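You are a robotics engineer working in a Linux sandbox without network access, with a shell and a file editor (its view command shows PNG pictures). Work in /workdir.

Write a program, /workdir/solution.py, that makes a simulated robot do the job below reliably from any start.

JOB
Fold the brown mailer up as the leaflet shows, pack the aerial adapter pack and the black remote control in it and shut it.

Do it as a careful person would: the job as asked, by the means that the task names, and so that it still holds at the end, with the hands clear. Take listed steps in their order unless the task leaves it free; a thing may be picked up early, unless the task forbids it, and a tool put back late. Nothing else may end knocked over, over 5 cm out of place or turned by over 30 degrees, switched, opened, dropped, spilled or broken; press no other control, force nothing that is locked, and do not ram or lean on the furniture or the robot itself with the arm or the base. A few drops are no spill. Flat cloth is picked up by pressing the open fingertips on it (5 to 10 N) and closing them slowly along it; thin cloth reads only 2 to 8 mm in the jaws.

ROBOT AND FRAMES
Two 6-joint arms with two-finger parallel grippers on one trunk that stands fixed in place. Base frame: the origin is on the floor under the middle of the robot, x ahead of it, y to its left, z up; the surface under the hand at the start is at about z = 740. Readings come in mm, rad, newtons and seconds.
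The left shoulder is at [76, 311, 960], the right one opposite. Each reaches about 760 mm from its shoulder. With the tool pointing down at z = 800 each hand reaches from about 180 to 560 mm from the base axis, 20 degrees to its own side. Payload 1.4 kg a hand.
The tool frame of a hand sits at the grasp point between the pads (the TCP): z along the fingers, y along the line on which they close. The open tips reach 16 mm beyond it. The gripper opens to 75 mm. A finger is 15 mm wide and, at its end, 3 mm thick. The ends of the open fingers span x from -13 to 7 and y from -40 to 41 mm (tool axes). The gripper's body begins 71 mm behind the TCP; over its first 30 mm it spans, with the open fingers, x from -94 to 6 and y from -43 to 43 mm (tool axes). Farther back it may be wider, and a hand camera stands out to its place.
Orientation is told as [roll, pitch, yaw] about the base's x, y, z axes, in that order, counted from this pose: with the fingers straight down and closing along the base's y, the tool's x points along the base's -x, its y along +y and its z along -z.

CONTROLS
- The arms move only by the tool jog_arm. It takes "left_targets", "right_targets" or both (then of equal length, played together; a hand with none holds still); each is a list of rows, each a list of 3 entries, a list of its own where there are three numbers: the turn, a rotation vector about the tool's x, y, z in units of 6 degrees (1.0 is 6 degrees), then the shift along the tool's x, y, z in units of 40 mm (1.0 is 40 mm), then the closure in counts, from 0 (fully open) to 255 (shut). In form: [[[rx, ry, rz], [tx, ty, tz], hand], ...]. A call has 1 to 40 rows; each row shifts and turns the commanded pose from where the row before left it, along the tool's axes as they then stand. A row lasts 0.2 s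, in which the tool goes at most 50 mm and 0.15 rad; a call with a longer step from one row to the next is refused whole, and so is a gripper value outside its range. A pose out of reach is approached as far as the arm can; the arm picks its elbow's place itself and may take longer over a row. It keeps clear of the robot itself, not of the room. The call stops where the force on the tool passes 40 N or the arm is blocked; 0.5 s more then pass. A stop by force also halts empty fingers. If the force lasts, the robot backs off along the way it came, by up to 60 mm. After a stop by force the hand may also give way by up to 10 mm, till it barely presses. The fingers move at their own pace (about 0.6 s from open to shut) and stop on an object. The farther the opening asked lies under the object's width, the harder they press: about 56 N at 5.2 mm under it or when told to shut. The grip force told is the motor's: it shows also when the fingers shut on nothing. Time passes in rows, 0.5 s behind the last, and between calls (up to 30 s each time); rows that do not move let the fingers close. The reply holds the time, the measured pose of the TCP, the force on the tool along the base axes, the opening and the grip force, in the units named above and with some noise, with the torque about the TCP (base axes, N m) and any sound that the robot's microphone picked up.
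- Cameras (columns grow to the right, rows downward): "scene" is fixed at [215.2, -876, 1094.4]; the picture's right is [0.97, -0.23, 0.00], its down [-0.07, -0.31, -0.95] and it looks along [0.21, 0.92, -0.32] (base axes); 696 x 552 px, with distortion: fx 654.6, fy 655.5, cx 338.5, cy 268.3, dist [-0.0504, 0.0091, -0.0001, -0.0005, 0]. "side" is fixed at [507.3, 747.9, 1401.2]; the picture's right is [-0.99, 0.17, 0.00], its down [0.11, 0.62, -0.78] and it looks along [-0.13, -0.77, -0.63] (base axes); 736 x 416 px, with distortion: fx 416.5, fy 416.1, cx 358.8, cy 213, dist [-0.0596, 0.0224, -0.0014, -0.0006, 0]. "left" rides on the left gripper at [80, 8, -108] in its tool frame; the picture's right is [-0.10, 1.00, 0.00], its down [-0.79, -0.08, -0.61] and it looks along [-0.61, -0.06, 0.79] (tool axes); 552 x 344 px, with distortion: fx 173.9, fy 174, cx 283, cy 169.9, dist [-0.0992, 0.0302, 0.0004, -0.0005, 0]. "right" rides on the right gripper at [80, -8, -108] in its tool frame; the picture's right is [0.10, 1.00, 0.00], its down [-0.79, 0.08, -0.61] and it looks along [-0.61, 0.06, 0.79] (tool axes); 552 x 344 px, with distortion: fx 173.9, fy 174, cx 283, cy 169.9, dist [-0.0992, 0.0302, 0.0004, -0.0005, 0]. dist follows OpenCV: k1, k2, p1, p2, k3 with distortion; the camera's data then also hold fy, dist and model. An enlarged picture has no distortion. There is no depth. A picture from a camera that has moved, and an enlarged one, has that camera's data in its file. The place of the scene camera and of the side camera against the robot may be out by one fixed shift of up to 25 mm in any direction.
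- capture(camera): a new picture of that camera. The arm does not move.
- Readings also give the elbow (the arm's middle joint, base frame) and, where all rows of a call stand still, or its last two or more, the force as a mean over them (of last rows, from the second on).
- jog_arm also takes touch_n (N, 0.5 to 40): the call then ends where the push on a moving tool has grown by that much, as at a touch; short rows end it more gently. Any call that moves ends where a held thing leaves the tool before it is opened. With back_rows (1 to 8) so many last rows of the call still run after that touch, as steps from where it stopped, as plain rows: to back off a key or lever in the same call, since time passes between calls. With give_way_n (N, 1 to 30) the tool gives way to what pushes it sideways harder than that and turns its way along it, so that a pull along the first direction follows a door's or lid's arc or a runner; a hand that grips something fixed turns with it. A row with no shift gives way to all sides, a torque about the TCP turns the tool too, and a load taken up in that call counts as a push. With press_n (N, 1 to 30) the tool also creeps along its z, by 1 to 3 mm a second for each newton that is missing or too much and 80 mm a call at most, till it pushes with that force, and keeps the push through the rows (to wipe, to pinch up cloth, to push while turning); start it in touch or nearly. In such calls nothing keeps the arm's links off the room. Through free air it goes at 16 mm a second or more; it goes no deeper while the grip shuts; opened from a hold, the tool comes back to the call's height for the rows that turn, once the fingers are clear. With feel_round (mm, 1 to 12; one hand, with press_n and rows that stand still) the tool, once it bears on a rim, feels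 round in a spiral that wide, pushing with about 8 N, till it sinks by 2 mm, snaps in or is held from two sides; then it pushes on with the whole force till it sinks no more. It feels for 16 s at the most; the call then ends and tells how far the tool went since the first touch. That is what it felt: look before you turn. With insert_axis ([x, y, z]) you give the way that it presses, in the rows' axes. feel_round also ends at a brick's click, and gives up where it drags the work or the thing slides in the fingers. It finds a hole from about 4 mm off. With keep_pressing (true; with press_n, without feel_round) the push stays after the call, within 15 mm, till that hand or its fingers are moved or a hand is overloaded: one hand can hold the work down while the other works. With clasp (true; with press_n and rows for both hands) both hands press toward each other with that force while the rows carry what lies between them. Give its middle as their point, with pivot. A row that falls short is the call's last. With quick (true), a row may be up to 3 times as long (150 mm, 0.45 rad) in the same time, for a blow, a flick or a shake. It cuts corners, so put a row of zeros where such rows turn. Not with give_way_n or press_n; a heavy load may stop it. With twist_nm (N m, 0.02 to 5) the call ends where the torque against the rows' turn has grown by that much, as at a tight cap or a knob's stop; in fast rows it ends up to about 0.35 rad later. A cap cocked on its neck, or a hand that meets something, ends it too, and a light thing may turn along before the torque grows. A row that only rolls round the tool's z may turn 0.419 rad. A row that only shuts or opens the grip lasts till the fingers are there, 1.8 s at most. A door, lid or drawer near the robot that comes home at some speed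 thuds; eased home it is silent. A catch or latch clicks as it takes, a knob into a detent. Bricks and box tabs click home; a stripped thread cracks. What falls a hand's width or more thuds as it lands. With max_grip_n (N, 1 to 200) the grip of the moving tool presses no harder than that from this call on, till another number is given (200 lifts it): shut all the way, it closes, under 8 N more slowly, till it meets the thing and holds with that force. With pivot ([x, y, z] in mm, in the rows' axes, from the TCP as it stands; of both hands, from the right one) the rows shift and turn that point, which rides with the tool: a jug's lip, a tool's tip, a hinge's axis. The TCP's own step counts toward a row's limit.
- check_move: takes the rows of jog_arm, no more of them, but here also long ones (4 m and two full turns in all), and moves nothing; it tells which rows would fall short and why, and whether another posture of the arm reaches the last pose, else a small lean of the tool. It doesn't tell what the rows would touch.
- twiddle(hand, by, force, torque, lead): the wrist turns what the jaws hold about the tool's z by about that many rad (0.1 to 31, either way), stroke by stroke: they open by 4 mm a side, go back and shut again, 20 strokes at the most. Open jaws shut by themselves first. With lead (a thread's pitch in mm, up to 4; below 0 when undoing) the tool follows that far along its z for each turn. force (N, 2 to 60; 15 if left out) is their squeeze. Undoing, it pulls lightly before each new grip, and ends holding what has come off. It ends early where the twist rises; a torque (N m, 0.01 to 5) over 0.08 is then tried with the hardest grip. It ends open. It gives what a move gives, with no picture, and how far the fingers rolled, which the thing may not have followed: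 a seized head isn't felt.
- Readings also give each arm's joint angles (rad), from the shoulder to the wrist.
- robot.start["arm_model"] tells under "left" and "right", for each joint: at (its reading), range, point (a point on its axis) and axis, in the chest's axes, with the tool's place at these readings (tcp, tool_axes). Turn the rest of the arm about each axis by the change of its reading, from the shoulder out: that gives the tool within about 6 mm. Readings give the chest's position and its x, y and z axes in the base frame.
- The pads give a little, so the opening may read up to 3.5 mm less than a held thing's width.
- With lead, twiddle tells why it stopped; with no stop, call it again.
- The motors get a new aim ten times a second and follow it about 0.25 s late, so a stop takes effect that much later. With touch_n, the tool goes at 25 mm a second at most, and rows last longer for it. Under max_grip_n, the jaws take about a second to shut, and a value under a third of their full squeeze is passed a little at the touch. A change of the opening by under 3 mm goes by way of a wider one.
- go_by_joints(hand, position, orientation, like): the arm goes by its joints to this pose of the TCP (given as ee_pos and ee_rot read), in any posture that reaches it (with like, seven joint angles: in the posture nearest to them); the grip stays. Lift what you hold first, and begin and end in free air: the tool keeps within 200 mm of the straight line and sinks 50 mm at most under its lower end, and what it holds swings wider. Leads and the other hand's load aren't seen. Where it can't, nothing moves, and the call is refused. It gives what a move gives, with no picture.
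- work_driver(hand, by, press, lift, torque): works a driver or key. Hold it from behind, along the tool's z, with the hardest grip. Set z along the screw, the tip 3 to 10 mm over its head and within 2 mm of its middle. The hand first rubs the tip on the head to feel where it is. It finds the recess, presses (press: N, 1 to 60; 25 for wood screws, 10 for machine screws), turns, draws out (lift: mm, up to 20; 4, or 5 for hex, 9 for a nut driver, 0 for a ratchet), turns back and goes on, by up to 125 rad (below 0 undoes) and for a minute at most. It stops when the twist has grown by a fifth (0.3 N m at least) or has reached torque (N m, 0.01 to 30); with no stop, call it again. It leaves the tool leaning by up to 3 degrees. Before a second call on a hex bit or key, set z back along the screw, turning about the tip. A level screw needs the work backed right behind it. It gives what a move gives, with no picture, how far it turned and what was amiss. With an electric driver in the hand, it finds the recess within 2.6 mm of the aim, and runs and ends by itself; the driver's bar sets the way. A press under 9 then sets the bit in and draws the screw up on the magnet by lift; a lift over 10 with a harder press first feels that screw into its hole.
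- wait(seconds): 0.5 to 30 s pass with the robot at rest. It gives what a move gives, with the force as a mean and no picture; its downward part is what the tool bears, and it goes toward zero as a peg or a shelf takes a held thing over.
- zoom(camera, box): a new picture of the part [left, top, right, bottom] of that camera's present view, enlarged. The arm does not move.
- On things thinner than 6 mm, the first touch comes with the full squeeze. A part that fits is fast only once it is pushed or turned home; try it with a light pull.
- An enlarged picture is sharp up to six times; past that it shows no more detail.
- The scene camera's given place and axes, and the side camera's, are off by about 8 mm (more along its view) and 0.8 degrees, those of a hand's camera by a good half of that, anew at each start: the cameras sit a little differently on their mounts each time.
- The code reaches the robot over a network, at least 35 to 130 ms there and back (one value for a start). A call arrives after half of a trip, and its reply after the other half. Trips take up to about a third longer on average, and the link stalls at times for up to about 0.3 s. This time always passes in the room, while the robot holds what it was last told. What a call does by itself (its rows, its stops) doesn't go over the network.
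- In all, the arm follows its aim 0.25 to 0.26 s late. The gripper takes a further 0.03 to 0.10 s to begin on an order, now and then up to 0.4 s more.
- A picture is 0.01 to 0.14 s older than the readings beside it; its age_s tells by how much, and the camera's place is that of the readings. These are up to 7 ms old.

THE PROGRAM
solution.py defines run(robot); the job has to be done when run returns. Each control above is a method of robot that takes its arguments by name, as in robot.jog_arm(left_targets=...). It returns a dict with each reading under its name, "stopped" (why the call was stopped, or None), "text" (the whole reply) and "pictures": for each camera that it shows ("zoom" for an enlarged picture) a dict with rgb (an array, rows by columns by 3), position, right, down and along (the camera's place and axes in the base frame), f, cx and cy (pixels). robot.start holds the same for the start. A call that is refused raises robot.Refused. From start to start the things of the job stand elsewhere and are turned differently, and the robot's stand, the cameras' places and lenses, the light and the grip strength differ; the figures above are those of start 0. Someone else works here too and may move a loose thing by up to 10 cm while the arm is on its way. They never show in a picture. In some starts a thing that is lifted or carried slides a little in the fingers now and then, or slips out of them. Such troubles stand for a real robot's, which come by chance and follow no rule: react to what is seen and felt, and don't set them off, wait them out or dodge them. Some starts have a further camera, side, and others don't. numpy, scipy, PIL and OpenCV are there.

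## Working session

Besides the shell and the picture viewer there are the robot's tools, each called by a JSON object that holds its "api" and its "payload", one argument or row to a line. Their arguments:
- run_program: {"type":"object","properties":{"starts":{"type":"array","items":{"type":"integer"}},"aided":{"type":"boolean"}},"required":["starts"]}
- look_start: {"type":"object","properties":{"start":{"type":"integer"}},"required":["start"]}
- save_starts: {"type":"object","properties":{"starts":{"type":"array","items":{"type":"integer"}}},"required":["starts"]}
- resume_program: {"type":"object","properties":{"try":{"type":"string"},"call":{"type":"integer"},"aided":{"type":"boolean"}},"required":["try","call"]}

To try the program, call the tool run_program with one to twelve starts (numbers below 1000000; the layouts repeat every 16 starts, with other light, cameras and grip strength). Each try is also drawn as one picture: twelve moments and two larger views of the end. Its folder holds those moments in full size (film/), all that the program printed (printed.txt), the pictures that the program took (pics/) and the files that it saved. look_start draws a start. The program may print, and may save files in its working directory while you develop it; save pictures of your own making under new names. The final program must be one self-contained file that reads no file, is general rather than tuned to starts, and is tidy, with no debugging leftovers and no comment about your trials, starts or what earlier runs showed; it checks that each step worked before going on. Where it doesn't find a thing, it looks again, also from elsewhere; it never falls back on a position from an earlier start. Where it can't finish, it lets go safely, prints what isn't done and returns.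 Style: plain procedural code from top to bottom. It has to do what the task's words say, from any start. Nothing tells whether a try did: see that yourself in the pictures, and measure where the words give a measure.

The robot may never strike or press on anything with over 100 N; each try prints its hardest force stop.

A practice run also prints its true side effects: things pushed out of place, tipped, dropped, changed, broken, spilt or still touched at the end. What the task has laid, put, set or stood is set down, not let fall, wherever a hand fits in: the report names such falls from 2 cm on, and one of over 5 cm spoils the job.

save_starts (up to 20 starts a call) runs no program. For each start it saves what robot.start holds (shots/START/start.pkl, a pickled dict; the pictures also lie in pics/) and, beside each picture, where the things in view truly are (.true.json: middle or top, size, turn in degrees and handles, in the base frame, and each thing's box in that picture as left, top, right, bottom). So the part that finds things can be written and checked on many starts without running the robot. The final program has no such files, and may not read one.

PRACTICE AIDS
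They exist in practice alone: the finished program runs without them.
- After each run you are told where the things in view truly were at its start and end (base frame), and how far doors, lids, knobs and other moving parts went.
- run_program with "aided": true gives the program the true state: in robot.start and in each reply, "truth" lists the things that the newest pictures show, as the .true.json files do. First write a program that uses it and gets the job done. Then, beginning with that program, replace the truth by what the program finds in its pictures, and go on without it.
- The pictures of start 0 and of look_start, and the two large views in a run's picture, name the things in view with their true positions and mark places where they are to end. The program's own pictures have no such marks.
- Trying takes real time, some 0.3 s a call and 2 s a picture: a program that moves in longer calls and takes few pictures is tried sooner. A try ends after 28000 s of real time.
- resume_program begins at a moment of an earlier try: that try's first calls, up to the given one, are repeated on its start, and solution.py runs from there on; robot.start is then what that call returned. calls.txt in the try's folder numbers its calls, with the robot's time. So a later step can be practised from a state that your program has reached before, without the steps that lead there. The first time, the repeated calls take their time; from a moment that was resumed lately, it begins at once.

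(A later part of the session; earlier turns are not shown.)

```bash
cd /workdir && cat w/t25.py; cat w/dev.py; cat w/f5.py; ls runs | tail -20; ls runs/103*
```

```text
import pickle,sys,glob
from multiprocessing import Pool
for f in sorted(glob.glob('/workdir/src/[a-y]_*.py')): exec(open(f).read())
A,R=THINGS
def one(a):
    f,kind=a
    d=pickle.load(open(f,'rb'));S.update(d['S']);S.update(sightings=[1],size={},slipped=set(THINGS),things={n:d['box']@frame(p=(60*s,0,0)) for n,s in zip(THINGS,(1,-1))})
    pics=[colours(p) for p in d['pics']];o=[]
    jobs={'hover':lambda:[(d['name'],d['near'],0)],'packedA':lambda:[(A,d['box'],CARD)],'packedR':lambda:[(R,d['box'],CARD)],'absent':lambda:[(n,d['box'],CARD) for n in THINGS],
      'any':lambda:[(n,None,0) for n in THINGS],'hidden':lambda:[(n,None,0) for n in THINGS],'dropR':lambda:[(R,d['box'],CARD),(R,None,0)],'drop':lambda:[(A,d['box'],CARD),(A,None,0)]}[kind]()
    for n,near,floor in jobs:
        T=spot_thing(pics,n,near,floor);D=None if T is None else inv(d['box'])@T
        o.append((kind,n[:3],f.split('runs/')[1],S['dbg'],None if T is None else (round(D[0,3]),round(D[1,3]),S['size'][n][1])))
    return o
G=lambda p:sorted(f for r in('094','086') for f in glob.glob(f'/workdir/runs/{r}*/{p}'))
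jobs=[(f,'hover') for f in G('d_thing*hover*')]+[(f,'absent') for f in G('d_box_1[01]_fold_sides*')]+[(f,'any') for f in G('d_box_1[01]_fold_sides*')+G('d_survey*')]+[(f,'hidden') for f in G('d_box*shut*')]
for d in G(''):
    p=sorted(glob.glob(d+'d_box*packed*'));jobs+=[(p[0],'packedA'),(p[-1],'packedR'),(p[-1],'packedA')]
jobs+=[(f,'dropR') for f in sorted(glob.glob('/workdir/runs/100*/d_box*packed*'))[-3:-1]]+[(f,'drop') for r in('096','099','102') for f in glob.glob(f'/workdir/runs/{r}*/d_box*packed*')]
with Pool(4) as p: out=[x for o in p.map(one,jobs) for x in o]
for k in sorted({o[:2] for o in out}):
    rows=[o for o in out if o[:2]==k];sc=np.array([o[3] for o in rows])
    print(k,len(rows),'min',sc.min(0),'max',sc.max(0),'margin',(sc[:,0]-sc[:,1:].max(1)).min().round(2),'found',sum(o[4] is not None for o in rows))
    for o in rows:
        if k[0][:4]=='drop' or (o[4] and (k[0] in('absent','hidden') or o[4][2]<30)): print('    ',*o[2:])

# ---- dev helpers
import pickle, time, os
np.set_printoptions(precision=1, suppress=True, linewidth=200)
SHORT={'front wall':'front','back wall':'back','lid':'lid','tuck flap':'tuck'}
for a_,b_ in (('right','+'),('left','-')):
    SHORT.update({a_+' front ear':'front ear'+b_,a_+' back ear':'back ear'+b_,a_+' outer wall':'outer'+b_,a_+' wall top':'top'+b_,a_+' inner wall':'inner'+b_,a_+' lid wing':'wing'+b_})
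def t_angles(r=None):
    r=r or S['last']
    return {SHORT[t['name'][13:]]:t['now'] for t in r.get('truth',[]) if 'now' in t}
def t_box(r=None):
    r=r or S['last']
    for t in r.get('truth',[]):
        if t['name']=='brown mailer': return frame(rot_z(t['yaw']),[t['centre'][0],t['centre'][1],740]),t
    return None,None
def snap(cam="scene",r=190,c=(0,20,40)):
    p=S['robot'].start['pictures'].get(cam) or pickle.load(open('/workdir/shots/%d/start.pkl'%(int(os.getcwd().split('start')[-1])%16 if 'start' in os.getcwd() else 15),'rb'))['pictures'][cam]
    x=project(p,apply(inv(camera_pose(p))@S['box'],[c]))[0]
    d=np.linalg.norm(apply(S['box'],c)-p['position']);k=r*p['f']/d
    H,W=p['rgb'].shape[:2]
    b=[int(max(0,x[0]-k)),int(max(0,x[1]-k*H/W)),int(min(W,x[0]+k)),int(min(H,x[1]+k*H/W))]
    return S['robot'].zoom(camera=cam,box=b)['pictures']['zoom']
class Counted:
    def __init__(s,robot,n=0): s.r=robot;s.n=n;s.start=robot.start;s.Refused=robot.Refused
    def __getattr__(s,k):
        def f(**a):
            s.n+=1
            return getattr(s.r,k)(**a)
        return f
def mark(name):
    pickle.dump(({k:v for k,v in S.items() if k!='robot'},S['robot'].n,S['robot'].start),open(f'mark_{name}.pkl','wb'))
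    say(f'MARK {name} call {S["robot"].n}')
def restore(robot,run,name,resync=False):
    import glob
    d,n,start=pickle.load(open(glob.glob(f'/workdir/runs/{run}*/mark_{name}.pkl')[0],'rb'))
    S.clear();S.update(d);S.setdefault('clicks',0);S.setdefault('slipped',set());S.setdefault('size',{n:f[0][0] for n,f in THINGS.items()});S['robot']=Counted(robot,n);S['robot'].start=start
    S['last']=robot.start if 'left_ee_pos' in robot.start else S['robot'].wait(seconds=0.5)
    if resync:
        for h in HANDS: S['aim'][h]=read_pose(S['last'],h);S['q'][h]=read_joints(S['last'],h)
    return S['robot']
LOG=[]
PREV={}
def note(t,want=None):
    r=S['last'];B=S['box'];o=f"{t} t={r['time_s']:.0f}"
    if r['stopped']:o+=' STOP '+str(r['stopped'])[:90]
    for k,v in r.items():
        if 'out of reach' in k or 'sound' in k or 'hear' in k: o+=f' [{k[:25]}: {v}]'
    for h in HANDS:
        w=inv(B)@where(h)
        if h in PREV and gap(PREV[h],where(h))[0]<2.5 and abs(PREV[h+'w']-r[h+'_width'])<1: continue
        PREV[h]=where(h);PREV[h+'w']=r[h+'_width']
        o+=f" {h[0].upper()}{np.round(apply(w,(0,0,16))).astype(int)}F{np.round(np.array(r[h+'_wrist_force'])@B[:3,:3]).astype(int)}w{r[h+'_width']:.0f}g{r[h+'_finger_force']:.0f}".replace('  ',' ').replace('[ ','[')
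    b,t=t_box()
    if t:
        D=inv(B)@frame(p=S.get('delta',(0,0,0)))@b
        o+=f" off{D[0,3]:.0f},{D[1,3]:.0f},{yaw_of(D):.0f},z{t['centre'][2]-741:.0f},t{t.get('tilt')} "+' '.join(f"{k.replace(' ear','E')}={v:.0f}" for k,v in sorted(t_angles().items()) if abs(v-PREV.get(k,0))>1.5);PREV.update({k:v for k,v in t_angles().items() if abs(v-PREV.get(k,0))>1.5})
    if want is not None: D=inv(want)@B;o+=f" vs wanted {D[0,3]:.0f},{D[1,3]:.0f},{yaw_of(D):.0f}"
    say(o)
def say(*a):
    with open('log.txt','a') as f: print(*a,file=f)
real_run=run
def failed(e):
    import traceback
    say('EXC',repr(e)[:200],[f'{f.name}:{f.line[:50]}' for f in traceback.extract_tb(e.__traceback__)[-3:] if f.name!='must'])
    try: note('fail');snap()
    except Exception: pass
def run(robot):
    try: main(robot)
    except Exception as e: failed(e)
    mark('end')
def close_up(hand,P,k=40):
    """zoom of the hand's camera on the base-frame point P"""
    if 'cam' not in S: S['cam']={}
    if hand not in S['cam']: S['cam'][hand]={a:b for a,b in look(hand).items() if a in('f','fy','cx','cy','dist','mount')}
    p=dict(S['cam'][hand],hand=hand,q=read_joints(S['last'],hand));x=project(p,apply(inv(camera_at(p,S['error'][hand])),[P]))[0]
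    return S['robot'].zoom(camera=hand,box=[int(max(0,x[0]-k)),int(max(0,x[1]-k*.62)),int(min(552,x[0]+k)),int(min(344,x[1]+k*.62))])
def brief(t,names,hand=None):
    r=S['last'];B=S['box'];a=t_angles();o=t+' '+' '.join(f"{n}={a.get(n,np.nan):.0f}" for n in names)
    if r['stopped']:o+=' STOP '+str(r['stopped'])[:60]
    for k,v in r.items():
        if 'out of reach' in k or 'sound' in k or 'hear' in k: o+=f' [{k[:25]}: {v}]'
    for h in ([hand] if hand else HANDS):
        o+=f" {h[0].upper()}{np.round(apply(inv(B)@where(h),(0,0,16))).astype(int)}F{np.round(np.array(r[h+'_wrist_force'])@B[:3,:3]).astype(int)}w{r[h+'_width']:.0f}"
    b,t=t_box()
    if t: D=inv(B)@b;o+=f" off{D[0,3]:.0f},{D[1,3]:.0f},{yaw_of(D):.0f},t{t.get('tilt')}"
    say(o)
def t_thing(name):
    for cam in ('side','scene'):
        for t in S['robot'].capture(camera=cam).get('truth',[]):
            if name in t['name']: return vec(*t['centre'][:2]),(t['yaw']+90*(t['size'][1]>t['size'][0])+90)%180-90,t
def absolute():
    for h in HANDS:
        A=S['aim'][h];q=np.array(S['last'][h+'_joint angles'])
        try: S['last']=S['robot'].go_by_joints(hand=h,position=A[:3,3].tolist(),orientation=Rotation.from_matrix(A[:3,:3]@DOWN).as_euler('xyz').tolist(),like=q.tolist())
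        except Exception as e: say('absolute',h,str(e)[:200])
TRUTH={}
def light_pic(p): return {k:v for k,v in p.items() if k not in('warmth','brown','light','votes','dbg')}
def look(hand):
    r=S["robot"].capture(camera=hand)
    for t in r.get('truth',[]): TRUTH[t['name']]=t
    return prepare(r["pictures"][hand], hand)
def dump(kind,label,pics,**k):
    S['nd']=S.get('nd',0)+1
    pickle.dump(dict(label=label,pics=[light_pic(p) for p in pics],truth=list(TRUTH.values()),box=S['box'],angles=dict(S['angles']),flip=S.get('flip'),S={a:S[a] for a in('chain','error','usual')},**k),open(f'd_{kind}_{S["nd"]:02d}_{label.replace(" ","_")}.pkl','wb'))
    TRUTH.clear()
USE_TRUTH=False
def seen(pics,B,angles,share,doubts):
    import inspect
    label=inspect.stack()[2].function
    r={'truth':list(TRUTH.values())};W=t_box(r)[0];a=t_angles(r);dump('box',label,pics,delta=S.get('delta'),doubts=doubts)
    o=' '.join(f"{k.replace(' ear','E')}={a.get(k,np.nan):.0f}>{v:.0f}" for k,v in angles.items() if k in (doubts or {}) or k in('back','lid'))
    if W is None: say('SEEN',label,f'at {B[0,3]:.0f},{B[1,3]:.0f},{yaw_of(B):.0f} sh{share:.2f}',o);return
    W=frame(p=S.get('delta',(0,0,0)))@W;D=inv(W)@B;P=inv(S['box'])@W
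    say(f"SEEN {label} drift{P[0,3]:.0f},{P[1,3]:.0f},{yaw_of(P):.0f} at {W[0,3]:.0f},{W[1,3]:.0f},{yaw_of(W):.0f} err{D[0,3]:.0f},{D[1,3]:.0f},{yaw_of(D):.1f} sh{share:.2f}",o)
def seen_thing(name,pics,near,label='hover',T=None):
    if label=='packed':
        D=None if T is None else inv(S['box'])@T;say('PACKED',name[:6],S['dbg'],None if T is None else f'{D[0,3]:.0f},{D[1,3]:.0f},{wrap(2*yaw_of(D)-180)/2:.0f}');return
    t=TRUTH.get(name);dump('thing',label,pics,name=name,near=near)
    if t is None: say('THING',label,name[:6],'no truth');return
    W=flat_at(*t['centre'][:2],t['yaw']+90*(t['size'][1]>t['size'][0]))
    if label!='hover':
        D=inv(frame(p=S.get('delta',(0,0,0))))@S['box'];D=inv(D)@W;say(f"THING {label} {name[:6]} at {D[0,3]:.0f},{D[1,3]:.0f},{wrap(2*yaw_of(D)-180)/2:.0f} z{t['centre'][2]-740:.0f} tilt{t['tilt']}");return
    T=spot_thing(pics,name,near);say('THING',name[:6],W[:2,3],S['dbg'],None if T is None else ((inv(W)@T)[:2,3].round(1),round(wrap(2*yaw_of(inv(W)@T))/2)))
def stage(name):
    b,t=t_box()
    if name=='placed' and t: S['delta']=(S['box'][:3,3]-b[:3,3])
    mark(name)
DROPS={'aerial adapter pack':[(98,-13),(108,-13)],'black remote control':[(-92,-13),(-76,-12)]}
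bear0=bear
def tell(name):
    r=S['robot'].capture(camera='scene');TR={t['name']:t for t in r.get('truth',[])};TR={**TRUTH,**TR}
    t=TR.get(name)
    if t:
        W=flat_at(*t['centre'][:2],t['yaw']+90*(t['size'][1]>t['size'][0]));D=inv(inv(frame(p=S.get('delta',(0,0,0))))@S['box'])@W
        say(f"TELL {name[:6]} at {D[0,3]:.0f},{D[1,3]:.0f},{wrap(2*yaw_of(D)-180)/2:.0f} z{t['centre'][2]-740:.0f} tilt{t['tilt']}")
def bear(hand,name,path,**o):
    if len(path)==5 and DROPS[name]:
        u,v=DROPS[name].pop(0);T=frame(p=S['box'][:3,:3]@(u-SLOT[name],v+10,0))@path[3]
        move({hand:path[:3]+[T]},**o);jaws(hand,S['size'][name][1]+6,3,max_grip_n=200);jaws(hand,0,3);say('DROPPED',u,v)
        look(hand);tell(name);snap()
        S['slipped'].add(name);return False
    return bear0(hand,name,path,**o)
def main(robot):
    restore(robot,'094_start32','fold_sides')
    try: pack_things();stage('packed');shut();say('DONE')
    except Trouble as e: failed(e)
    for n in THINGS: tell(n)
packed0=packed
def packed(name):
    r=packed0(name);tell(name);D=inv(S['box'])@S['things'][name];say(f'PACKED? {r} at {D[0,3]:.0f},{D[1,3]:.0f}');return r
095_start59
096_start32
097_start32
098_start112
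098_start113
098_start114
098_start115
098_start116
098_start117
098_start118
098_start119
098_start120
098_start121
098_start122
098_start123
099_start32
100_start32
101_start32
102_start32
103_start32
calls.txt
d_box_13_packed.pkl
d_box_14_packed.pkl
d_box_17_packed.pkl
d_box_18_packed.pkl
d_box_19_packed.pkl
d_box_22_packed.pkl
d_box_25_packed.pkl
d_box_28_packed.pkl
d_box_29_packed.pkl
d_box_30_packed.pkl
d_box_31_packed.pkl
d_box_32_put_back.pkl
d_box_33_shut.pkl
d_thing_11_hover.pkl
d_thing_12_held.pkl
d_thing_15_hover.pkl
d_thing_16_held.pkl
d_thing_20_hover.pkl
d_thing_21_held.pkl
d_thing_23_hover.pkl
d_thing_24_held.pkl
d_thing_26_hover.pkl
d_thing_27_held.pkl
film
film.png
log.txt
mark_end.pkl
mark_packed.pkl
mark_wings.pkl
pics
printed.txt
solution.py
```

```bash
cd /workdir && sed -i "s#for f in sorted(glob.glob('/workdir/runs/100\*/d_box\*packed\*'))\[-3:-1\]\]#for f in sorted(glob.glob('/workdir/runs/100*/d_box*packed*'))[-3:-1]+sorted(glob.glob('/workdir/runs/103*/d_box*packed*'))[-6:]]#" w/t25.py && time python3 w/t25.py 2>&1 | tail -60; grep -n "TELL\|PACKED\|DROPPED" runs/103*/log.txt | tail -24
```

```text
('absent', 'aer') 22 min [0.12 0.21 0.25] max [0.21 0.51 0.52] margin -0.39 found 0
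('absent', 'bla') 22 min [0.2  0.27] max [0.36 0.45] margin -0.11 found 0
('any', 'aer') 44 min [0.56 0.11 0.13] max [0.85 0.51 0.69] margin 0.01 found 44
('any', 'bla') 44 min [0.57 0.05] max [0.97 0.66] margin -0.07 found 44
('drop', 'aer') 6 min [0.15 0.3  0.35] max [0.38 0.91 0.86] margin -0.64 found 4
     096_start32/d_box_13_packed.pkl [0.15, 0.53, 0.36] None
     096_start32/d_box_13_packed.pkl [0.32, 0.87, 0.41] (134, -41, 45)
     099_start32/d_box_13_packed.pkl [0.16, 0.3, 0.8] (55, -13, 20)
     099_start32/d_box_13_packed.pkl [0.38, 0.54, 0.86] (55, -12, 20)
     102_start32/d_box_13_packed.pkl [0.15, 0.44, 0.35] None
     102_start32/d_box_13_packed.pkl [0.32, 0.91, 0.36] (133, -11, 45)
('dropR', 'bla') 16 min [0.3  0.21] max [0.94 0.67] margin -0.26 found 9
     100_start32/d_box_22_packed.pkl [0.34, 0.39] None
     100_start32/d_box_22_packed.pkl [0.71, 0.65] (-122, -17, 40)
     100_start32/d_box_23_packed.pkl [0.34, 0.39] None
     100_start32/d_box_23_packed.pkl [0.86, 0.39] (-209, -18, 40)
     103_start32/d_box_22_packed.pkl [0.3, 0.4] None
     103_start32/d_box_22_packed.pkl [0.94, 0.21] (-422, -9, 40)
     103_start32/d_box_25_packed.pkl [0.31, 0.42] None
     103_start32/d_box_25_packed.pkl [0.83, 0.31] (-216, -12, 40)
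     103_start32/d_box_28_packed.pkl [0.31, 0.41] None
     103_start32/d_box_28_packed.pkl [0.57, 0.29] (-61, 4, 40)
     103_start32/d_box_29_packed.pkl [0.38, 0.47] None
     103_start32/d_box_29_packed.pkl [0.5, 0.32] (-72, 33, 40)
     103_start32/d_box_30_packed.pkl [0.41, 0.67] (-26, 51, 18)
     103_start32/d_box_30_packed.pkl [0.51, 0.55] (-32, 55, 40)
     103_start32/d_box_31_packed.pkl [0.38, 0.52] None
     103_start32/d_box_31_packed.pkl [0.41, 0.34] (-38, 6, 40)
('hidden', 'aer') 22 min [0.18 0.12 0.05] max [0.34 0.61 0.74] margin -0.45 found 5
     086_start16/d_box_17_shut.pkl [0.31, 0.61, 0.48] (-93, 168, 45)
     086_start25/d_box_18_shut.pkl [0.29, 0.47, 0.74] (216, 187, 20)
     086_start47/d_box_17_shut.pkl [0.32, 0.51, 0.67] (219, 192, 20)
     094_start32/d_box_17_shut.pkl [0.32, 0.61, 0.49] (-92, 168, 45)
     094_start41/d_box_17_shut.pkl [0.32, 0.4, 0.67] (217, 188, 20)
('hidden', 'bla') 22 min [0.26 0.05] max [0.52 0.77] margin -0.25 found 4
     086_start19/d_box_18_shut.pkl [0.48, 0.66] (-129, -23, 18)
     086_start22/d_box_19_shut.pkl [0.38, 0.49] (-123, -10, 40)
     086_start27/d_box_17_shut.pkl [0.52, 0.77] (-124, -12, 18)
     094_start40/d_box_17_shut.pkl [0.48, 0.71] (-128, -10, 18)
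('hover', 'aer') 40 min [0.76 0.73 0.55] max [0.88 0.85 0.73] margin -0.06 found 40
('hover', 'bla') 52 min [0.73 0.35] max [0.97 0.56] margin 0.28 found 52
('packedA', 'aer') 44 min [0.66 0.79 0.3 ] max [0.8  0.89 0.58] margin -0.2 found 44
('packedR', 'bla') 22 min [0.61 0.27] max [0.76 0.46] margin 0.21 found 22
39:PACKED? False at 209,-11
47:PACKED aerial [0.73, 0.84, 0.32] 32,5,1
48:TELL aerial at 33,4,2 z13 tilt0
49:PACKED? True at 32,5
52:DROPPED -92 -13
53:TELL black  at -216,-12,-1 z9 tilt0
59:PACKED black  [0.31, 0.42] None
60:TELL black  at -215,-12,-1 z9 tilt0
61:PACKED? False at -215,-11
64:DROPPED -76 -12
65:TELL black  at -47,-4,19 z23 tilt90
71:PACKED black  [0.31, 0.42] None
72:TELL black  at -47,-5,19 z23 tilt90
73:PACKED? False at -61,4
78:PACKED black  [0.38, 0.47] None
79:TELL black  at -46,-0,-82 z23 tilt90
80:PACKED? False at -63,6
85:PACKED black  [0.41, 0.67] -51,1,-3
86:TELL black  at -51,-2,-76 z23 tilt90
87:PACKED? True at -51,1
92:PACKED black  [0.38, 0.52] None
93:TELL black  at -36,1,-87 z23 tilt90
94:PACKED? True at -38,6
135:TELL black  at -34,2,7 z23 tilt90
real	0m48.709s
user	1m30.374s
sys	0m5.123s
```

```bash
cd /workdir && python3 w/final.py && cp solution.py w/final_v3.py && rm -rf src_bak_104 && cp -r src src_bak_104 && python3 -c "import solution" && grep -n "dbg\|note(\|say(\|stage(\|open(" solution.py
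```

```text
unused [] twice set()
semicolons []
long 13 lines 1674
```

{"api": "run_program", "payload": {
  "starts": [124,125,126,127,128,129,130,131,132,133,134,135],
  "aided": false
}}

```text
start 124: the program ran to its end; ended at 573 s after 267 calls; force stops 0; side effects: none; picture: runs/104_start124/film.png
truly, at the start (base frame, mm): brown mailer middle [396.0, -84.0, 741.0], turned -135.0 degrees; aerial adapter pack middle [425.0, -437.0, 750.0], turned 87.0 degrees; brown mailer inside top [399.0, -87.0, 743.0], turned -135.0 degrees; black remote control middle [555.0, 219.0, 749.0], turned 101.0 degrees; brown mailer right wall top middle [284.0, -198.0, 741.0], turned to 0.0 degrees (shut 90.0, open 0.0); brown mailer right inner wall middle [260.0, -223.0, 741.0], turned to 0.0 degrees (shut 90.0, open 0.0); brown mailer right outer wall middle [309.0, -173.0, 741.0], turned to -0.0 degrees (shut 90.0, open 0.0); brown mailer right back ear middle [377.0, -227.0, 741.0], turned to 0.0 degrees (shut 90.0, open 0.0); brown mailer right lid wing middle [447.0, -282.0, 741.0], turned to 0.0 degrees (shut 90.0, open 0.0); brown mailer right front ear middle [254.0, -105.0, 741.0], turned to -0.0 degrees (shut 90.0, open 0.0); brown mailer back wall middle [459.0, -146.0, 741.0], turned to -0.0 degrees (shut 90.0, open 0.0); brown mailer lid middle [521.0, -207.0, 741.0], turned to -0.0 degrees (shut 90.0, open 0.0); brown mailer front wall middle [334.0, -23.0, 741.0], turned to 0.0 degrees (shut 90.0, open 0.0); brown mailer tuck flap middle [580.0, -265.0, 741.0], turned to -0.0 degrees (shut 90.0, open 0.0); brown mailer left back ear middle [539.0, -63.0, 741.0], turned to 0.0 degrees (shut 90.0, open 0.0); brown mailer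 left outer wall middle [484.0, 5.0, 741.0], turned to -0.0 degrees (shut 90.0, open 0.0)
truly, at the end (base frame, mm): brown mailer middle [448.0, 44.0, 741.0], turned -86.0 degrees; aerial adapter pack middle [448.0, 13.0, 753.0], turned -176.0 degrees; brown mailer inside top [452.0, 44.0, 743.0], turned -86.0 degrees; black remote control middle [452.0, 75.0, 752.0], turned 94.0 degrees; brown mailer left wall top middle [441.0, 134.0, 805.0], turned to 88.7 degrees (shut 90.0, open 0.0); brown mailer left front ear middle [409.0, 132.0, 772.0], turned to 89.5 degrees (shut 90.0, open 0.0); brown mailer left outer wall middle [441.0, 137.0, 773.0], turned to 89.6 degrees (shut 90.0, open 0.0); brown mailer left inner wall middle [442.0, 130.0, 774.0], turned to 90.6 degrees (shut 90.0, open 0.0); brown mailer left lid wing middle [445.0, 121.0, 780.0], turned to 103.3 degrees (shut 90.0, open 0.0); brown mailer left back ear middle [473.0, 136.0, 772.0], turned to 89.5 degrees (shut 90.0, open 0.0); brown mailer right wall top middle [454.0, -46.0, 805.0], turned to 89.7 degrees (shut 90.0, open 0.0); brown mailer lid middle [450.0, 44.0, 802.0], turned to 93.2 degrees (shut 90.0, open 0.0); brown mailer right front ear middle [422.0, -48.0, 772.0], turned to 89.5 degrees (shut 90.0, open 0.0); brown mailer front wall middle [391.0, 40.0, 773.0], turned to 88.8 degrees (shut 90.0, open 0.0); brown mailer tuck flap middle [395.0, 40.0, 772.0], turned to 86.1 degrees (shut 90.0, open 0.0); brown mailer right outer wall middle [455.0, -49.0, 773.0], turned to 89.6 degrees (shut 90.0, open 0.0)
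truly, parts that move: brown mailer right wall top turns from 90 (shut) to 0 (open) degrees: 0 at the start, 0 to 90.5 on the way, 89.7 at the end; brown mailer right inner wall turns from 90 (shut) to 0 (open) degrees: 0 at the start, 0 to 111.4 on the way, 89.6 at the end; brown mailer right outer wall turns from 90 (shut) to 0 (open) degrees: -0 at the start, -0.1 to 90.2 on the way, 89.6 at the end; brown mailer right back ear turns from 90 (shut) to 0 (open) degrees: 0 at the start, -75.5 to 172 on the way, 89.5 at the end; brown mailer right lid wing turns from 90 (shut) to 0 (open) degrees: 0 at the start, 0 to 172 on the way, 103.2 at the end; brown mailer right front ear turns from 90 (shut) to 0 (open) degrees: -0 at the start, -32.5 to 172 on the way, 89.5 at the end; brown mailer back wall turns from 90 (shut) to 0 (open) degrees: -0 at the start, -0 to 160.4 on the way, 89.2 at the end; brown mailer lid turns from 90 (shut) to 0 (open) degrees: -0 at the start, -23.9 to 93.2 on the way, 93.2 at the end
The mailer is folded, packed and shut.

start 125: the program ran to its end; ended at 538 s after 249 calls; force stops 0; side effects: none; picture: runs/104_start125/film.png
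truly, at the start (base frame, mm): brown mailer middle [414.0, -37.0, 741.0], turned -101.0 degrees; aerial adapter pack middle [419.0, -401.0, 750.0], turned 83.0 degrees; brown mailer inside top [418.0, -37.0, 743.0], turned -101.0 degrees; black remote control middle [520.0, 355.0, 749.0], turned 134.0 degrees; brown mailer right wall top middle [383.0, -193.0, 741.0], turned to 0.0 degrees (shut 90.0, open 0.0); brown mailer right outer wall middle [390.0, -159.0, 741.0], turned to -0.0 degrees (shut 90.0, open 0.0); brown mailer right inner wall middle [377.0, -227.0, 741.0], turned to 0.0 degrees (shut 90.0, open 0.0); brown mailer right front ear middle [307.0, -133.0, 741.0], turned to -0.0 degrees (shut 90.0, open 0.0); brown mailer right back ear middle [477.0, -166.0, 741.0], turned to 0.0 degrees (shut 90.0, open 0.0); brown mailer front wall middle [328.0, -20.0, 741.0], turned to 0.0 degrees (shut 90.0, open 0.0); brown mailer back wall middle [501.0, -54.0, 741.0], turned to -0.0 degrees (shut 90.0, open 0.0); brown mailer right lid wing middle [565.0, -174.0, 741.0], turned to 0.0 degrees (shut 90.0, open 0.0); brown mailer lid middle [585.0, -70.0, 741.0], turned to -0.0 degrees (shut 90.0, open 0.0); brown mailer left front ear middle [351.0, 93.0, 741.0], turned to -0.0 degrees (shut 90.0, open 0.0); brown mailer left outer wall middle [438.0, 86.0, 741.0], turned to -0.0 degrees (shut 90.0, open 0.0); brown mailer left back ear middle [521.0, 59.0, 741.0], turned to 0.0 degrees (shut 90.0, open 0.0)
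truly, at the end (base frame, mm): brown mailer middle [393.0, 0.0, 741.0], turned -87.0 degrees; aerial adapter pack middle [398.0, -431.0, 750.0], turned 179.0 degrees; brown mailer inside top [397.0, 0.0, 743.0], turned -87.0 degrees; black remote control middle [405.0, 420.0, 749.0], turned 90.0 degrees; brown mailer right inner wall middle [401.0, -176.0, 798.0], turned to -7.1 degrees (shut 90.0, open 0.0); brown mailer left lid wing middle [441.0, 108.0, 860.0], turned to 0.3 degrees (shut 90.0, open 0.0); brown mailer right wall top middle [400.0, -145.0, 783.0], turned to -6.5 degrees (shut 90.0, open 0.0); brown mailer right lid wing middle [450.0, -103.0, 860.0], turned to 0.9 degrees (shut 90.0, open 0.0); brown mailer left wall top middle [389.0, 90.0, 805.0], turned to 88.4 degrees (shut 90.0, open 0.0); brown mailer left outer wall middle [389.0, 93.0, 773.0], turned to 89.6 degrees (shut 90.0, open 0.0); brown mailer left front ear middle [359.0, 89.0, 771.0], turned to 89.5 degrees (shut 90.0, open 0.0); brown mailer left inner wall middle [390.0, 86.0, 774.0], turned to 90.9 degrees (shut 90.0, open 0.0); brown mailer right outer wall middle [399.0, -118.0, 761.0], turned to 39.0 degrees (shut 90.0, open 0.0); brown mailer left back ear middle [420.0, 91.0, 771.0], turned to 89.5 degrees (shut 90.0, open 0.0); brown mailer right front ear middle [367.0, -90.0, 771.0], turned to 93.5 degrees (shut 90.0, open 0.0); brown mailer right back ear middle [428.0, -88.0, 771.0], turned to 91.0 degrees (shut 90.0, open 0.0)
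truly, parts that move: brown mailer right wall top turns from 90 (shut) to 0 (open) degrees: 0 at the start, -10.2 to 6.5 on the way, -6.5 at the end; brown mailer right outer wall turns from 90 (shut) to 0 (open) degrees: -0 at the start, -0 to 77.7 on the way, 39 at the end; brown mailer right inner wall turns from 90 (shut) to 0 (open) degrees: 0 at the start, -11 to 5.8 on the way, -7.1 at the end; brown mailer right front ear turns from 90 (shut) to 0 (open) degrees: -0 at the start, -33.2 to 172 on the way, 93.5 at the end; brown mailer right back ear turns from 90 (shut) to 0 (open) degrees: 0 at the start, -39 to 172 on the way, 91 at the end; brown mailer front wall turns from 90 (shut) to 0 (open) degrees: 0 at the start, 0 to 150.8 on the way, 91.2 at the end; brown mailer back wall turns from 90 (shut) to 0 (open) degrees: -0 at the start, -0 to 149.8 on the way, 91.2 at the end; brown mailer right lid wing turns from 90 (shut) to 0 (open) degrees: 0 at the start, 0 to 5.1 on the way, 0.9 at the end
Stopped, as a side wall does not lock. Not done: roll the side walls, pack the things, shut the lid.

start 126: the program ran to its end; ended at 596 s after 274 calls; force stops 1, the hardest at 41 N; side effects: none; picture: runs/104_start126/film.png
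truly, at the start (base frame, mm): brown mailer middle [355.0, -57.0, 741.0], turned 44.0 degrees; aerial adapter pack middle [488.0, -237.0, 750.0], turned -8.0 degrees; brown mailer inside top [353.0, -54.0, 743.0], turned 44.0 degrees; black remote control middle [441.0, 274.0, 749.0], turned -105.0 degrees; brown mailer right lid wing middle [310.0, 142.0, 741.0], turned to 0.0 degrees (shut 90.0, open 0.0); brown mailer left front ear middle [333.0, -199.0, 741.0], turned to -0.0 degrees (shut 90.0, open 0.0); brown mailer front wall middle [416.0, -120.0, 741.0], turned to 0.0 degrees (shut 90.0, open 0.0); brown mailer right back ear middle [378.0, 85.0, 741.0], turned to 0.0 degrees (shut 90.0, open 0.0); brown mailer lid middle [234.0, 69.0, 741.0], turned to -0.0 degrees (shut 90.0, open 0.0); brown mailer left outer wall middle [265.0, -144.0, 741.0], turned to -0.0 degrees (shut 90.0, open 0.0); brown mailer back wall middle [294.0, 6.0, 741.0], turned to -0.0 degrees (shut 90.0, open 0.0); brown mailer left wall top middle [240.0, -168.0, 741.0], turned to 0.0 degrees (shut 90.0, open 0.0); brown mailer tuck flap middle [177.0, 128.0, 741.0], turned to -0.0 degrees (shut 90.0, open 0.0); brown mailer left inner wall middle [215.0, -192.0, 741.0], turned to 0.0 degrees (shut 90.0, open 0.0); brown mailer right outer wall middle [445.0, 30.0, 741.0], turned to -0.0 degrees (shut 90.0, open 0.0); brown mailer right wall top middle [471.0, 54.0, 741.0], turned to 0.0 degrees (shut 90.0, open 0.0)
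truly, at the end (base frame, mm): brown mailer middle [446.0, 37.0, 741.0], turned -84.0 degrees; aerial adapter pack middle [454.0, 8.0, 753.0], turned 6.0 degrees; brown mailer inside top [450.0, 37.0, 743.0], turned -84.0 degrees; black remote control middle [444.0, 70.0, 752.0], turned -85.0 degrees; brown mailer left wall top middle [437.0, 127.0, 805.0], turned to 89.5 degrees (shut 90.0, open 0.0); brown mailer left front ear middle [404.0, 123.0, 773.0], turned to 89.5 degrees (shut 90.0, open 0.0); brown mailer left outer wall middle [436.0, 130.0, 773.0], turned to 89.6 degrees (shut 90.0, open 0.0); brown mailer left inner wall middle [437.0, 123.0, 774.0], turned to 89.9 degrees (shut 90.0, open 0.0); brown mailer left lid wing middle [440.0, 113.0, 780.0], turned to 103.3 degrees (shut 90.0, open 0.0); brown mailer left back ear middle [468.0, 130.0, 772.0], turned to 89.5 degrees (shut 90.0, open 0.0); brown mailer right wall top middle [455.0, -53.0, 805.0], turned to 89.3 degrees (shut 90.0, open 0.0); brown mailer right front ear middle [423.0, -56.0, 773.0], turned to 89.5 degrees (shut 90.0, open 0.0); brown mailer right outer wall middle [456.0, -56.0, 773.0], turned to 89.6 degrees (shut 90.0, open 0.0); brown mailer lid middle [448.0, 37.0, 802.0], turned to 92.5 degrees (shut 90.0, open 0.0); brown mailer right inner wall middle [455.0, -49.0, 774.0], turned to 90.0 degrees (shut 90.0, open 0.0); brown mailer right lid wing middle [456.0, -39.0, 780.0], turned to 103.2 degrees (shut 90.0, open 0.0)
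truly, parts that move: brown mailer right lid wing turns from 90 (shut) to 0 (open) degrees: 0 at the start, 0 to 172 on the way, 103.2 at the end; brown mailer left front ear turns from 90 (shut) to 0 (open) degrees: -0 at the start, -36.1 to 172 on the way, 89.5 at the end; brown mailer front wall turns from 90 (shut) to 0 (open) degrees: 0 at the start, 0 to 151.7 on the way, 87.9 at the end; brown mailer right back ear turns from 90 (shut) to 0 (open) degrees: 0 at the start, -74.5 to 172 on the way, 89.5 at the end; brown mailer lid turns from 90 (shut) to 0 (open) degrees: -0 at the start, -23.1 to 92.5 on the way, 92.5 at the end; brown mailer left outer wall turns from 90 (shut) to 0 (open) degrees: -0 at the start, -0 to 90 on the way, 89.6 at the end; brown mailer back wall turns from 90 (shut) to 0 (open) degrees: -0 at the start, -0.1 to 160.1 on the way, 89.9 at the end; brown mailer left wall top turns from 90 (shut) to 0 (open) degrees: 0 at the start, 0 to 90.7 on the way, 89.5 at the end
The mailer is folded, packed and shut.

start 127: the program ran to its end; ended at 633 s after 287 calls; force stops 0; side effects: none; picture: runs/104_start127/film.png
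truly, at the start (base frame, mm): brown mailer middle [297.0, -20.0, 741.0], turned -88.0 degrees; aerial adapter pack middle [283.0, -416.0, 750.0], turned 65.0 degrees; brown mailer inside top [301.0, -20.0, 743.0], turned -88.0 degrees; black remote control middle [354.0, 287.0, 749.0], turned -84.0 degrees; brown mailer left outer wall middle [292.0, 105.0, 741.0], turned to -0.0 degrees (shut 90.0, open 0.0); brown mailer left back ear middle [379.0, 99.0, 741.0], turned to 0.0 degrees (shut 90.0, open 0.0); brown mailer left wall top middle [290.0, 140.0, 741.0], turned to 0.0 degrees (shut 90.0, open 0.0); brown mailer left inner wall middle [289.0, 174.0, 741.0], turned to 0.0 degrees (shut 90.0, open 0.0); brown mailer left front ear middle [206.0, 91.0, 741.0], turned to -0.0 degrees (shut 90.0, open 0.0); brown mailer back wall middle [385.0, -16.0, 741.0], turned to -0.0 degrees (shut 90.0, open 0.0); brown mailer right inner wall middle [306.0, -214.0, 741.0], turned to 0.0 degrees (shut 90.0, open 0.0); brown mailer right wall top middle [304.0, -179.0, 741.0], turned to 0.0 degrees (shut 90.0, open 0.0); brown mailer right outer wall middle [303.0, -145.0, 741.0], turned to -0.0 degrees (shut 90.0, open 0.0); brown mailer left lid wing middle [467.0, 93.0, 741.0], turned to 0.0 degrees (shut 90.0, open 0.0); brown mailer front wall middle [210.0, -24.0, 741.0], turned to 0.0 degrees (shut 90.0, open 0.0); brown mailer right back ear middle [389.0, -131.0, 741.0], turned to 0.0 degrees (shut 90.0, open 0.0)
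truly, at the end (base frame, mm): brown mailer middle [442.0, 31.0, 741.0], turned -85.0 degrees; aerial adapter pack middle [445.0, 1.0, 753.0], turned 6.0 degrees; brown mailer inside top [446.0, 31.0, 743.0], turned -85.0 degrees; black remote control middle [445.0, 65.0, 752.0], turned -87.0 degrees; brown mailer left wall top middle [435.0, 121.0, 805.0], turned to 89.6 degrees (shut 90.0, open 0.0); brown mailer left front ear middle [403.0, 118.0, 772.0], turned to 89.5 degrees (shut 90.0, open 0.0); brown mailer left outer wall middle [435.0, 124.0, 773.0], turned to 89.6 degrees (shut 90.0, open 0.0); brown mailer left inner wall middle [435.0, 117.0, 774.0], turned to 89.7 degrees (shut 90.0, open 0.0); brown mailer left lid wing middle [438.0, 107.0, 780.0], turned to 103.3 degrees (shut 90.0, open 0.0); brown mailer left back ear middle [466.0, 123.0, 772.0], turned to 89.5 degrees (shut 90.0, open 0.0); brown mailer right wall top middle [449.0, -59.0, 805.0], turned to 89.5 degrees (shut 90.0, open 0.0); brown mailer right front ear middle [417.0, -62.0, 772.0], turned to 89.5 degrees (shut 90.0, open 0.0); brown mailer right outer wall middle [450.0, -63.0, 773.0], turned to 89.6 degrees (shut 90.0, open 0.0); brown mailer right inner wall middle [449.0, -55.0, 774.0], turned to 89.8 degrees (shut 90.0, open 0.0); brown mailer right lid wing middle [451.0, -46.0, 780.0], turned to 103.2 degrees (shut 90.0, open 0.0); brown mailer lid middle [444.0, 31.0, 802.0], turned to 92.5 degrees (shut 90.0, open 0.0)
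truly, parts that move: brown mailer left outer wall turns from 90 (shut) to 0 (open) degrees: -0 at the start, -0 to 90.2 on the way, 89.6 at the end; brown mailer left back ear turns from 90 (shut) to 0 (open) degrees: 0 at the start, -72.5 to 172 on the way, 89.5 at the end; brown mailer left wall top turns from 90 (shut) to 0 (open) degrees: 0 at the start, 0 to 90.7 on the way, 89.6 at the end; brown mailer left inner wall turns from 90 (shut) to 0 (open) degrees: 0 at the start, 0 to 110.4 on the way, 89.7 at the end; brown mailer left front ear turns from 90 (shut) to 0 (open) degrees: -0 at the start, -33.8 to 172 on the way, 89.5 at the end; brown mailer back wall turns from 90 (shut) to 0 (open) degrees: -0 at the start, -0 to 159.5 on the way, 89.9 at the end; brown mailer right inner wall turns from 90 (shut) to 0 (open) degrees: 0 at the start, 0 to 111.8 on the way, 89.8 at the end; brown mailer right wall top turns from 90 (shut) to 0 (open) degrees: 0 at the start, 0 to 90.5 on the way, 89.5 at the end
The mailer is folded, packed and shut.

start 128: the program ran to its end; ended at 637 s after 284 calls; force stops 0; side effects: none; picture: runs/104_start128/film.png
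truly, at the start (base frame, mm): brown mailer middle [388.0, 44.0, 741.0], turned 121.0 degrees; aerial adapter pack middle [436.0, -421.0, 750.0], turned 39.0 degrees; brown mailer inside top [385.0, 42.0, 743.0], turned 121.0 degrees; black remote control middle [423.0, 341.0, 749.0], turned -9.0 degrees; brown mailer right outer wall middle [324.0, 151.0, 741.0], turned to -0.0 degrees (shut 90.0, open 0.0); brown mailer right front ear middle [404.0, 187.0, 741.0], turned to -0.0 degrees (shut 90.0, open 0.0); brown mailer right wall top middle [306.0, 181.0, 741.0], turned to 0.0 degrees (shut 90.0, open 0.0); brown mailer left lid wing middle [292.0, -136.0, 741.0], turned to 0.0 degrees (shut 90.0, open 0.0); brown mailer right inner wall middle [289.0, 211.0, 741.0], turned to 0.0 degrees (shut 90.0, open 0.0); brown mailer left back ear middle [373.0, -99.0, 741.0], turned to 0.0 degrees (shut 90.0, open 0.0); brown mailer right back ear middle [255.0, 98.0, 741.0], turned to 0.0 degrees (shut 90.0, open 0.0); brown mailer front wall middle [464.0, 89.0, 741.0], turned to 0.0 degrees (shut 90.0, open 0.0); brown mailer left inner wall middle [488.0, -123.0, 741.0], turned to 0.0 degrees (shut 90.0, open 0.0); brown mailer left wall top middle [470.0, -93.0, 741.0], turned to 0.0 degrees (shut 90.0, open 0.0); brown mailer left outer wall middle [452.0, -63.0, 741.0], turned to -0.0 degrees (shut 90.0, open 0.0); brown mailer lid middle [238.0, -45.0, 741.0], turned to -0.0 degrees (shut 90.0, open 0.0)
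truly, at the end (base frame, mm): brown mailer middle [442.0, 33.0, 741.0], turned -85.0 degrees; aerial adapter pack middle [444.0, 1.0, 753.0], turned 6.0 degrees; black remote control middle [441.0, 63.0, 752.0], turned -86.0 degrees; brown mailer left wall top middle [435.0, 123.0, 805.0], turned to 90.1 degrees (shut 90.0, open 0.0); brown mailer left front ear middle [403.0, 120.0, 772.0], turned to 89.5 degrees (shut 90.0, open 0.0); brown mailer left outer wall middle [434.0, 126.0, 773.0], turned to 89.5 degrees (shut 90.0, open 0.0); brown mailer left inner wall middle [435.0, 119.0, 774.0], turned to 89.3 degrees (shut 90.0, open 0.0); brown mailer left lid wing middle [441.0, 109.0, 780.0], turned to 103.3 degrees (shut 90.0, open 0.0); brown mailer left back ear middle [467.0, 125.0, 773.0], turned to 89.5 degrees (shut 90.0, open 0.0); brown mailer right wall top middle [449.0, -57.0, 805.0], turned to 90.4 degrees (shut 90.0, open 0.0); brown mailer right front ear middle [417.0, -60.0, 772.0], turned to 89.5 degrees (shut 90.0, open 0.0); brown mailer right outer wall middle [449.0, -61.0, 773.0], turned to 89.5 degrees (shut 90.0, open 0.0); brown mailer right inner wall middle [449.0, -54.0, 773.0], turned to 88.9 degrees (shut 90.0, open 0.0); brown mailer lid middle [446.0, 33.0, 802.0], turned to 95.1 degrees (shut 90.0, open 0.0); brown mailer right lid wing middle [453.0, -43.0, 779.0], turned to 103.1 degrees (shut 90.0, open 0.0); brown mailer right back ear middle [482.0, -55.0, 773.0], turned to 89.5 degrees (shut 90.0, open 0.0)
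truly, parts that move: brown mailer right outer wall turns from 90 (shut) to 0 (open) degrees: -0 at the start, -0 to 90 on the way, 89.5 at the end; brown mailer right front ear turns from 90 (shut) to 0 (open) degrees: -0 at the start, -29.1 to 172 on the way, 89.5 at the end; brown mailer right wall top turns from 90 (shut) to 0 (open) degrees: 0 at the start, 0 to 91.2 on the way, 90.4 at the end; brown mailer left lid wing turns from 90 (shut) to 0 (open) degrees: 0 at the start, 0 to 172 on the way, 103.3 at the end; brown mailer right inner wall turns from 90 (shut) to 0 (open) degrees: 0 at the start, 0 to 110 on the way, 88.9 at the end; brown mailer left back ear turns from 90 (shut) to 0 (open) degrees: 0 at the start, -70.6 to 172 on the way, 89.5 at the end; brown mailer right back ear turns from 90 (shut) to 0 (open) degrees: 0 at the start, -70.6 to 172 on the way, 89.5 at the end; brown mailer front wall turns from 90 (shut) to 0 (open) degrees: 0 at the start, 0 to 149.6 on the way, 88.4 at the end
The mailer is folded, packed and shut.

start 129: the program ran to its end; ended at 656 s after 301 calls; force stops 0; side effects: none; picture: runs/104_start129/film.png
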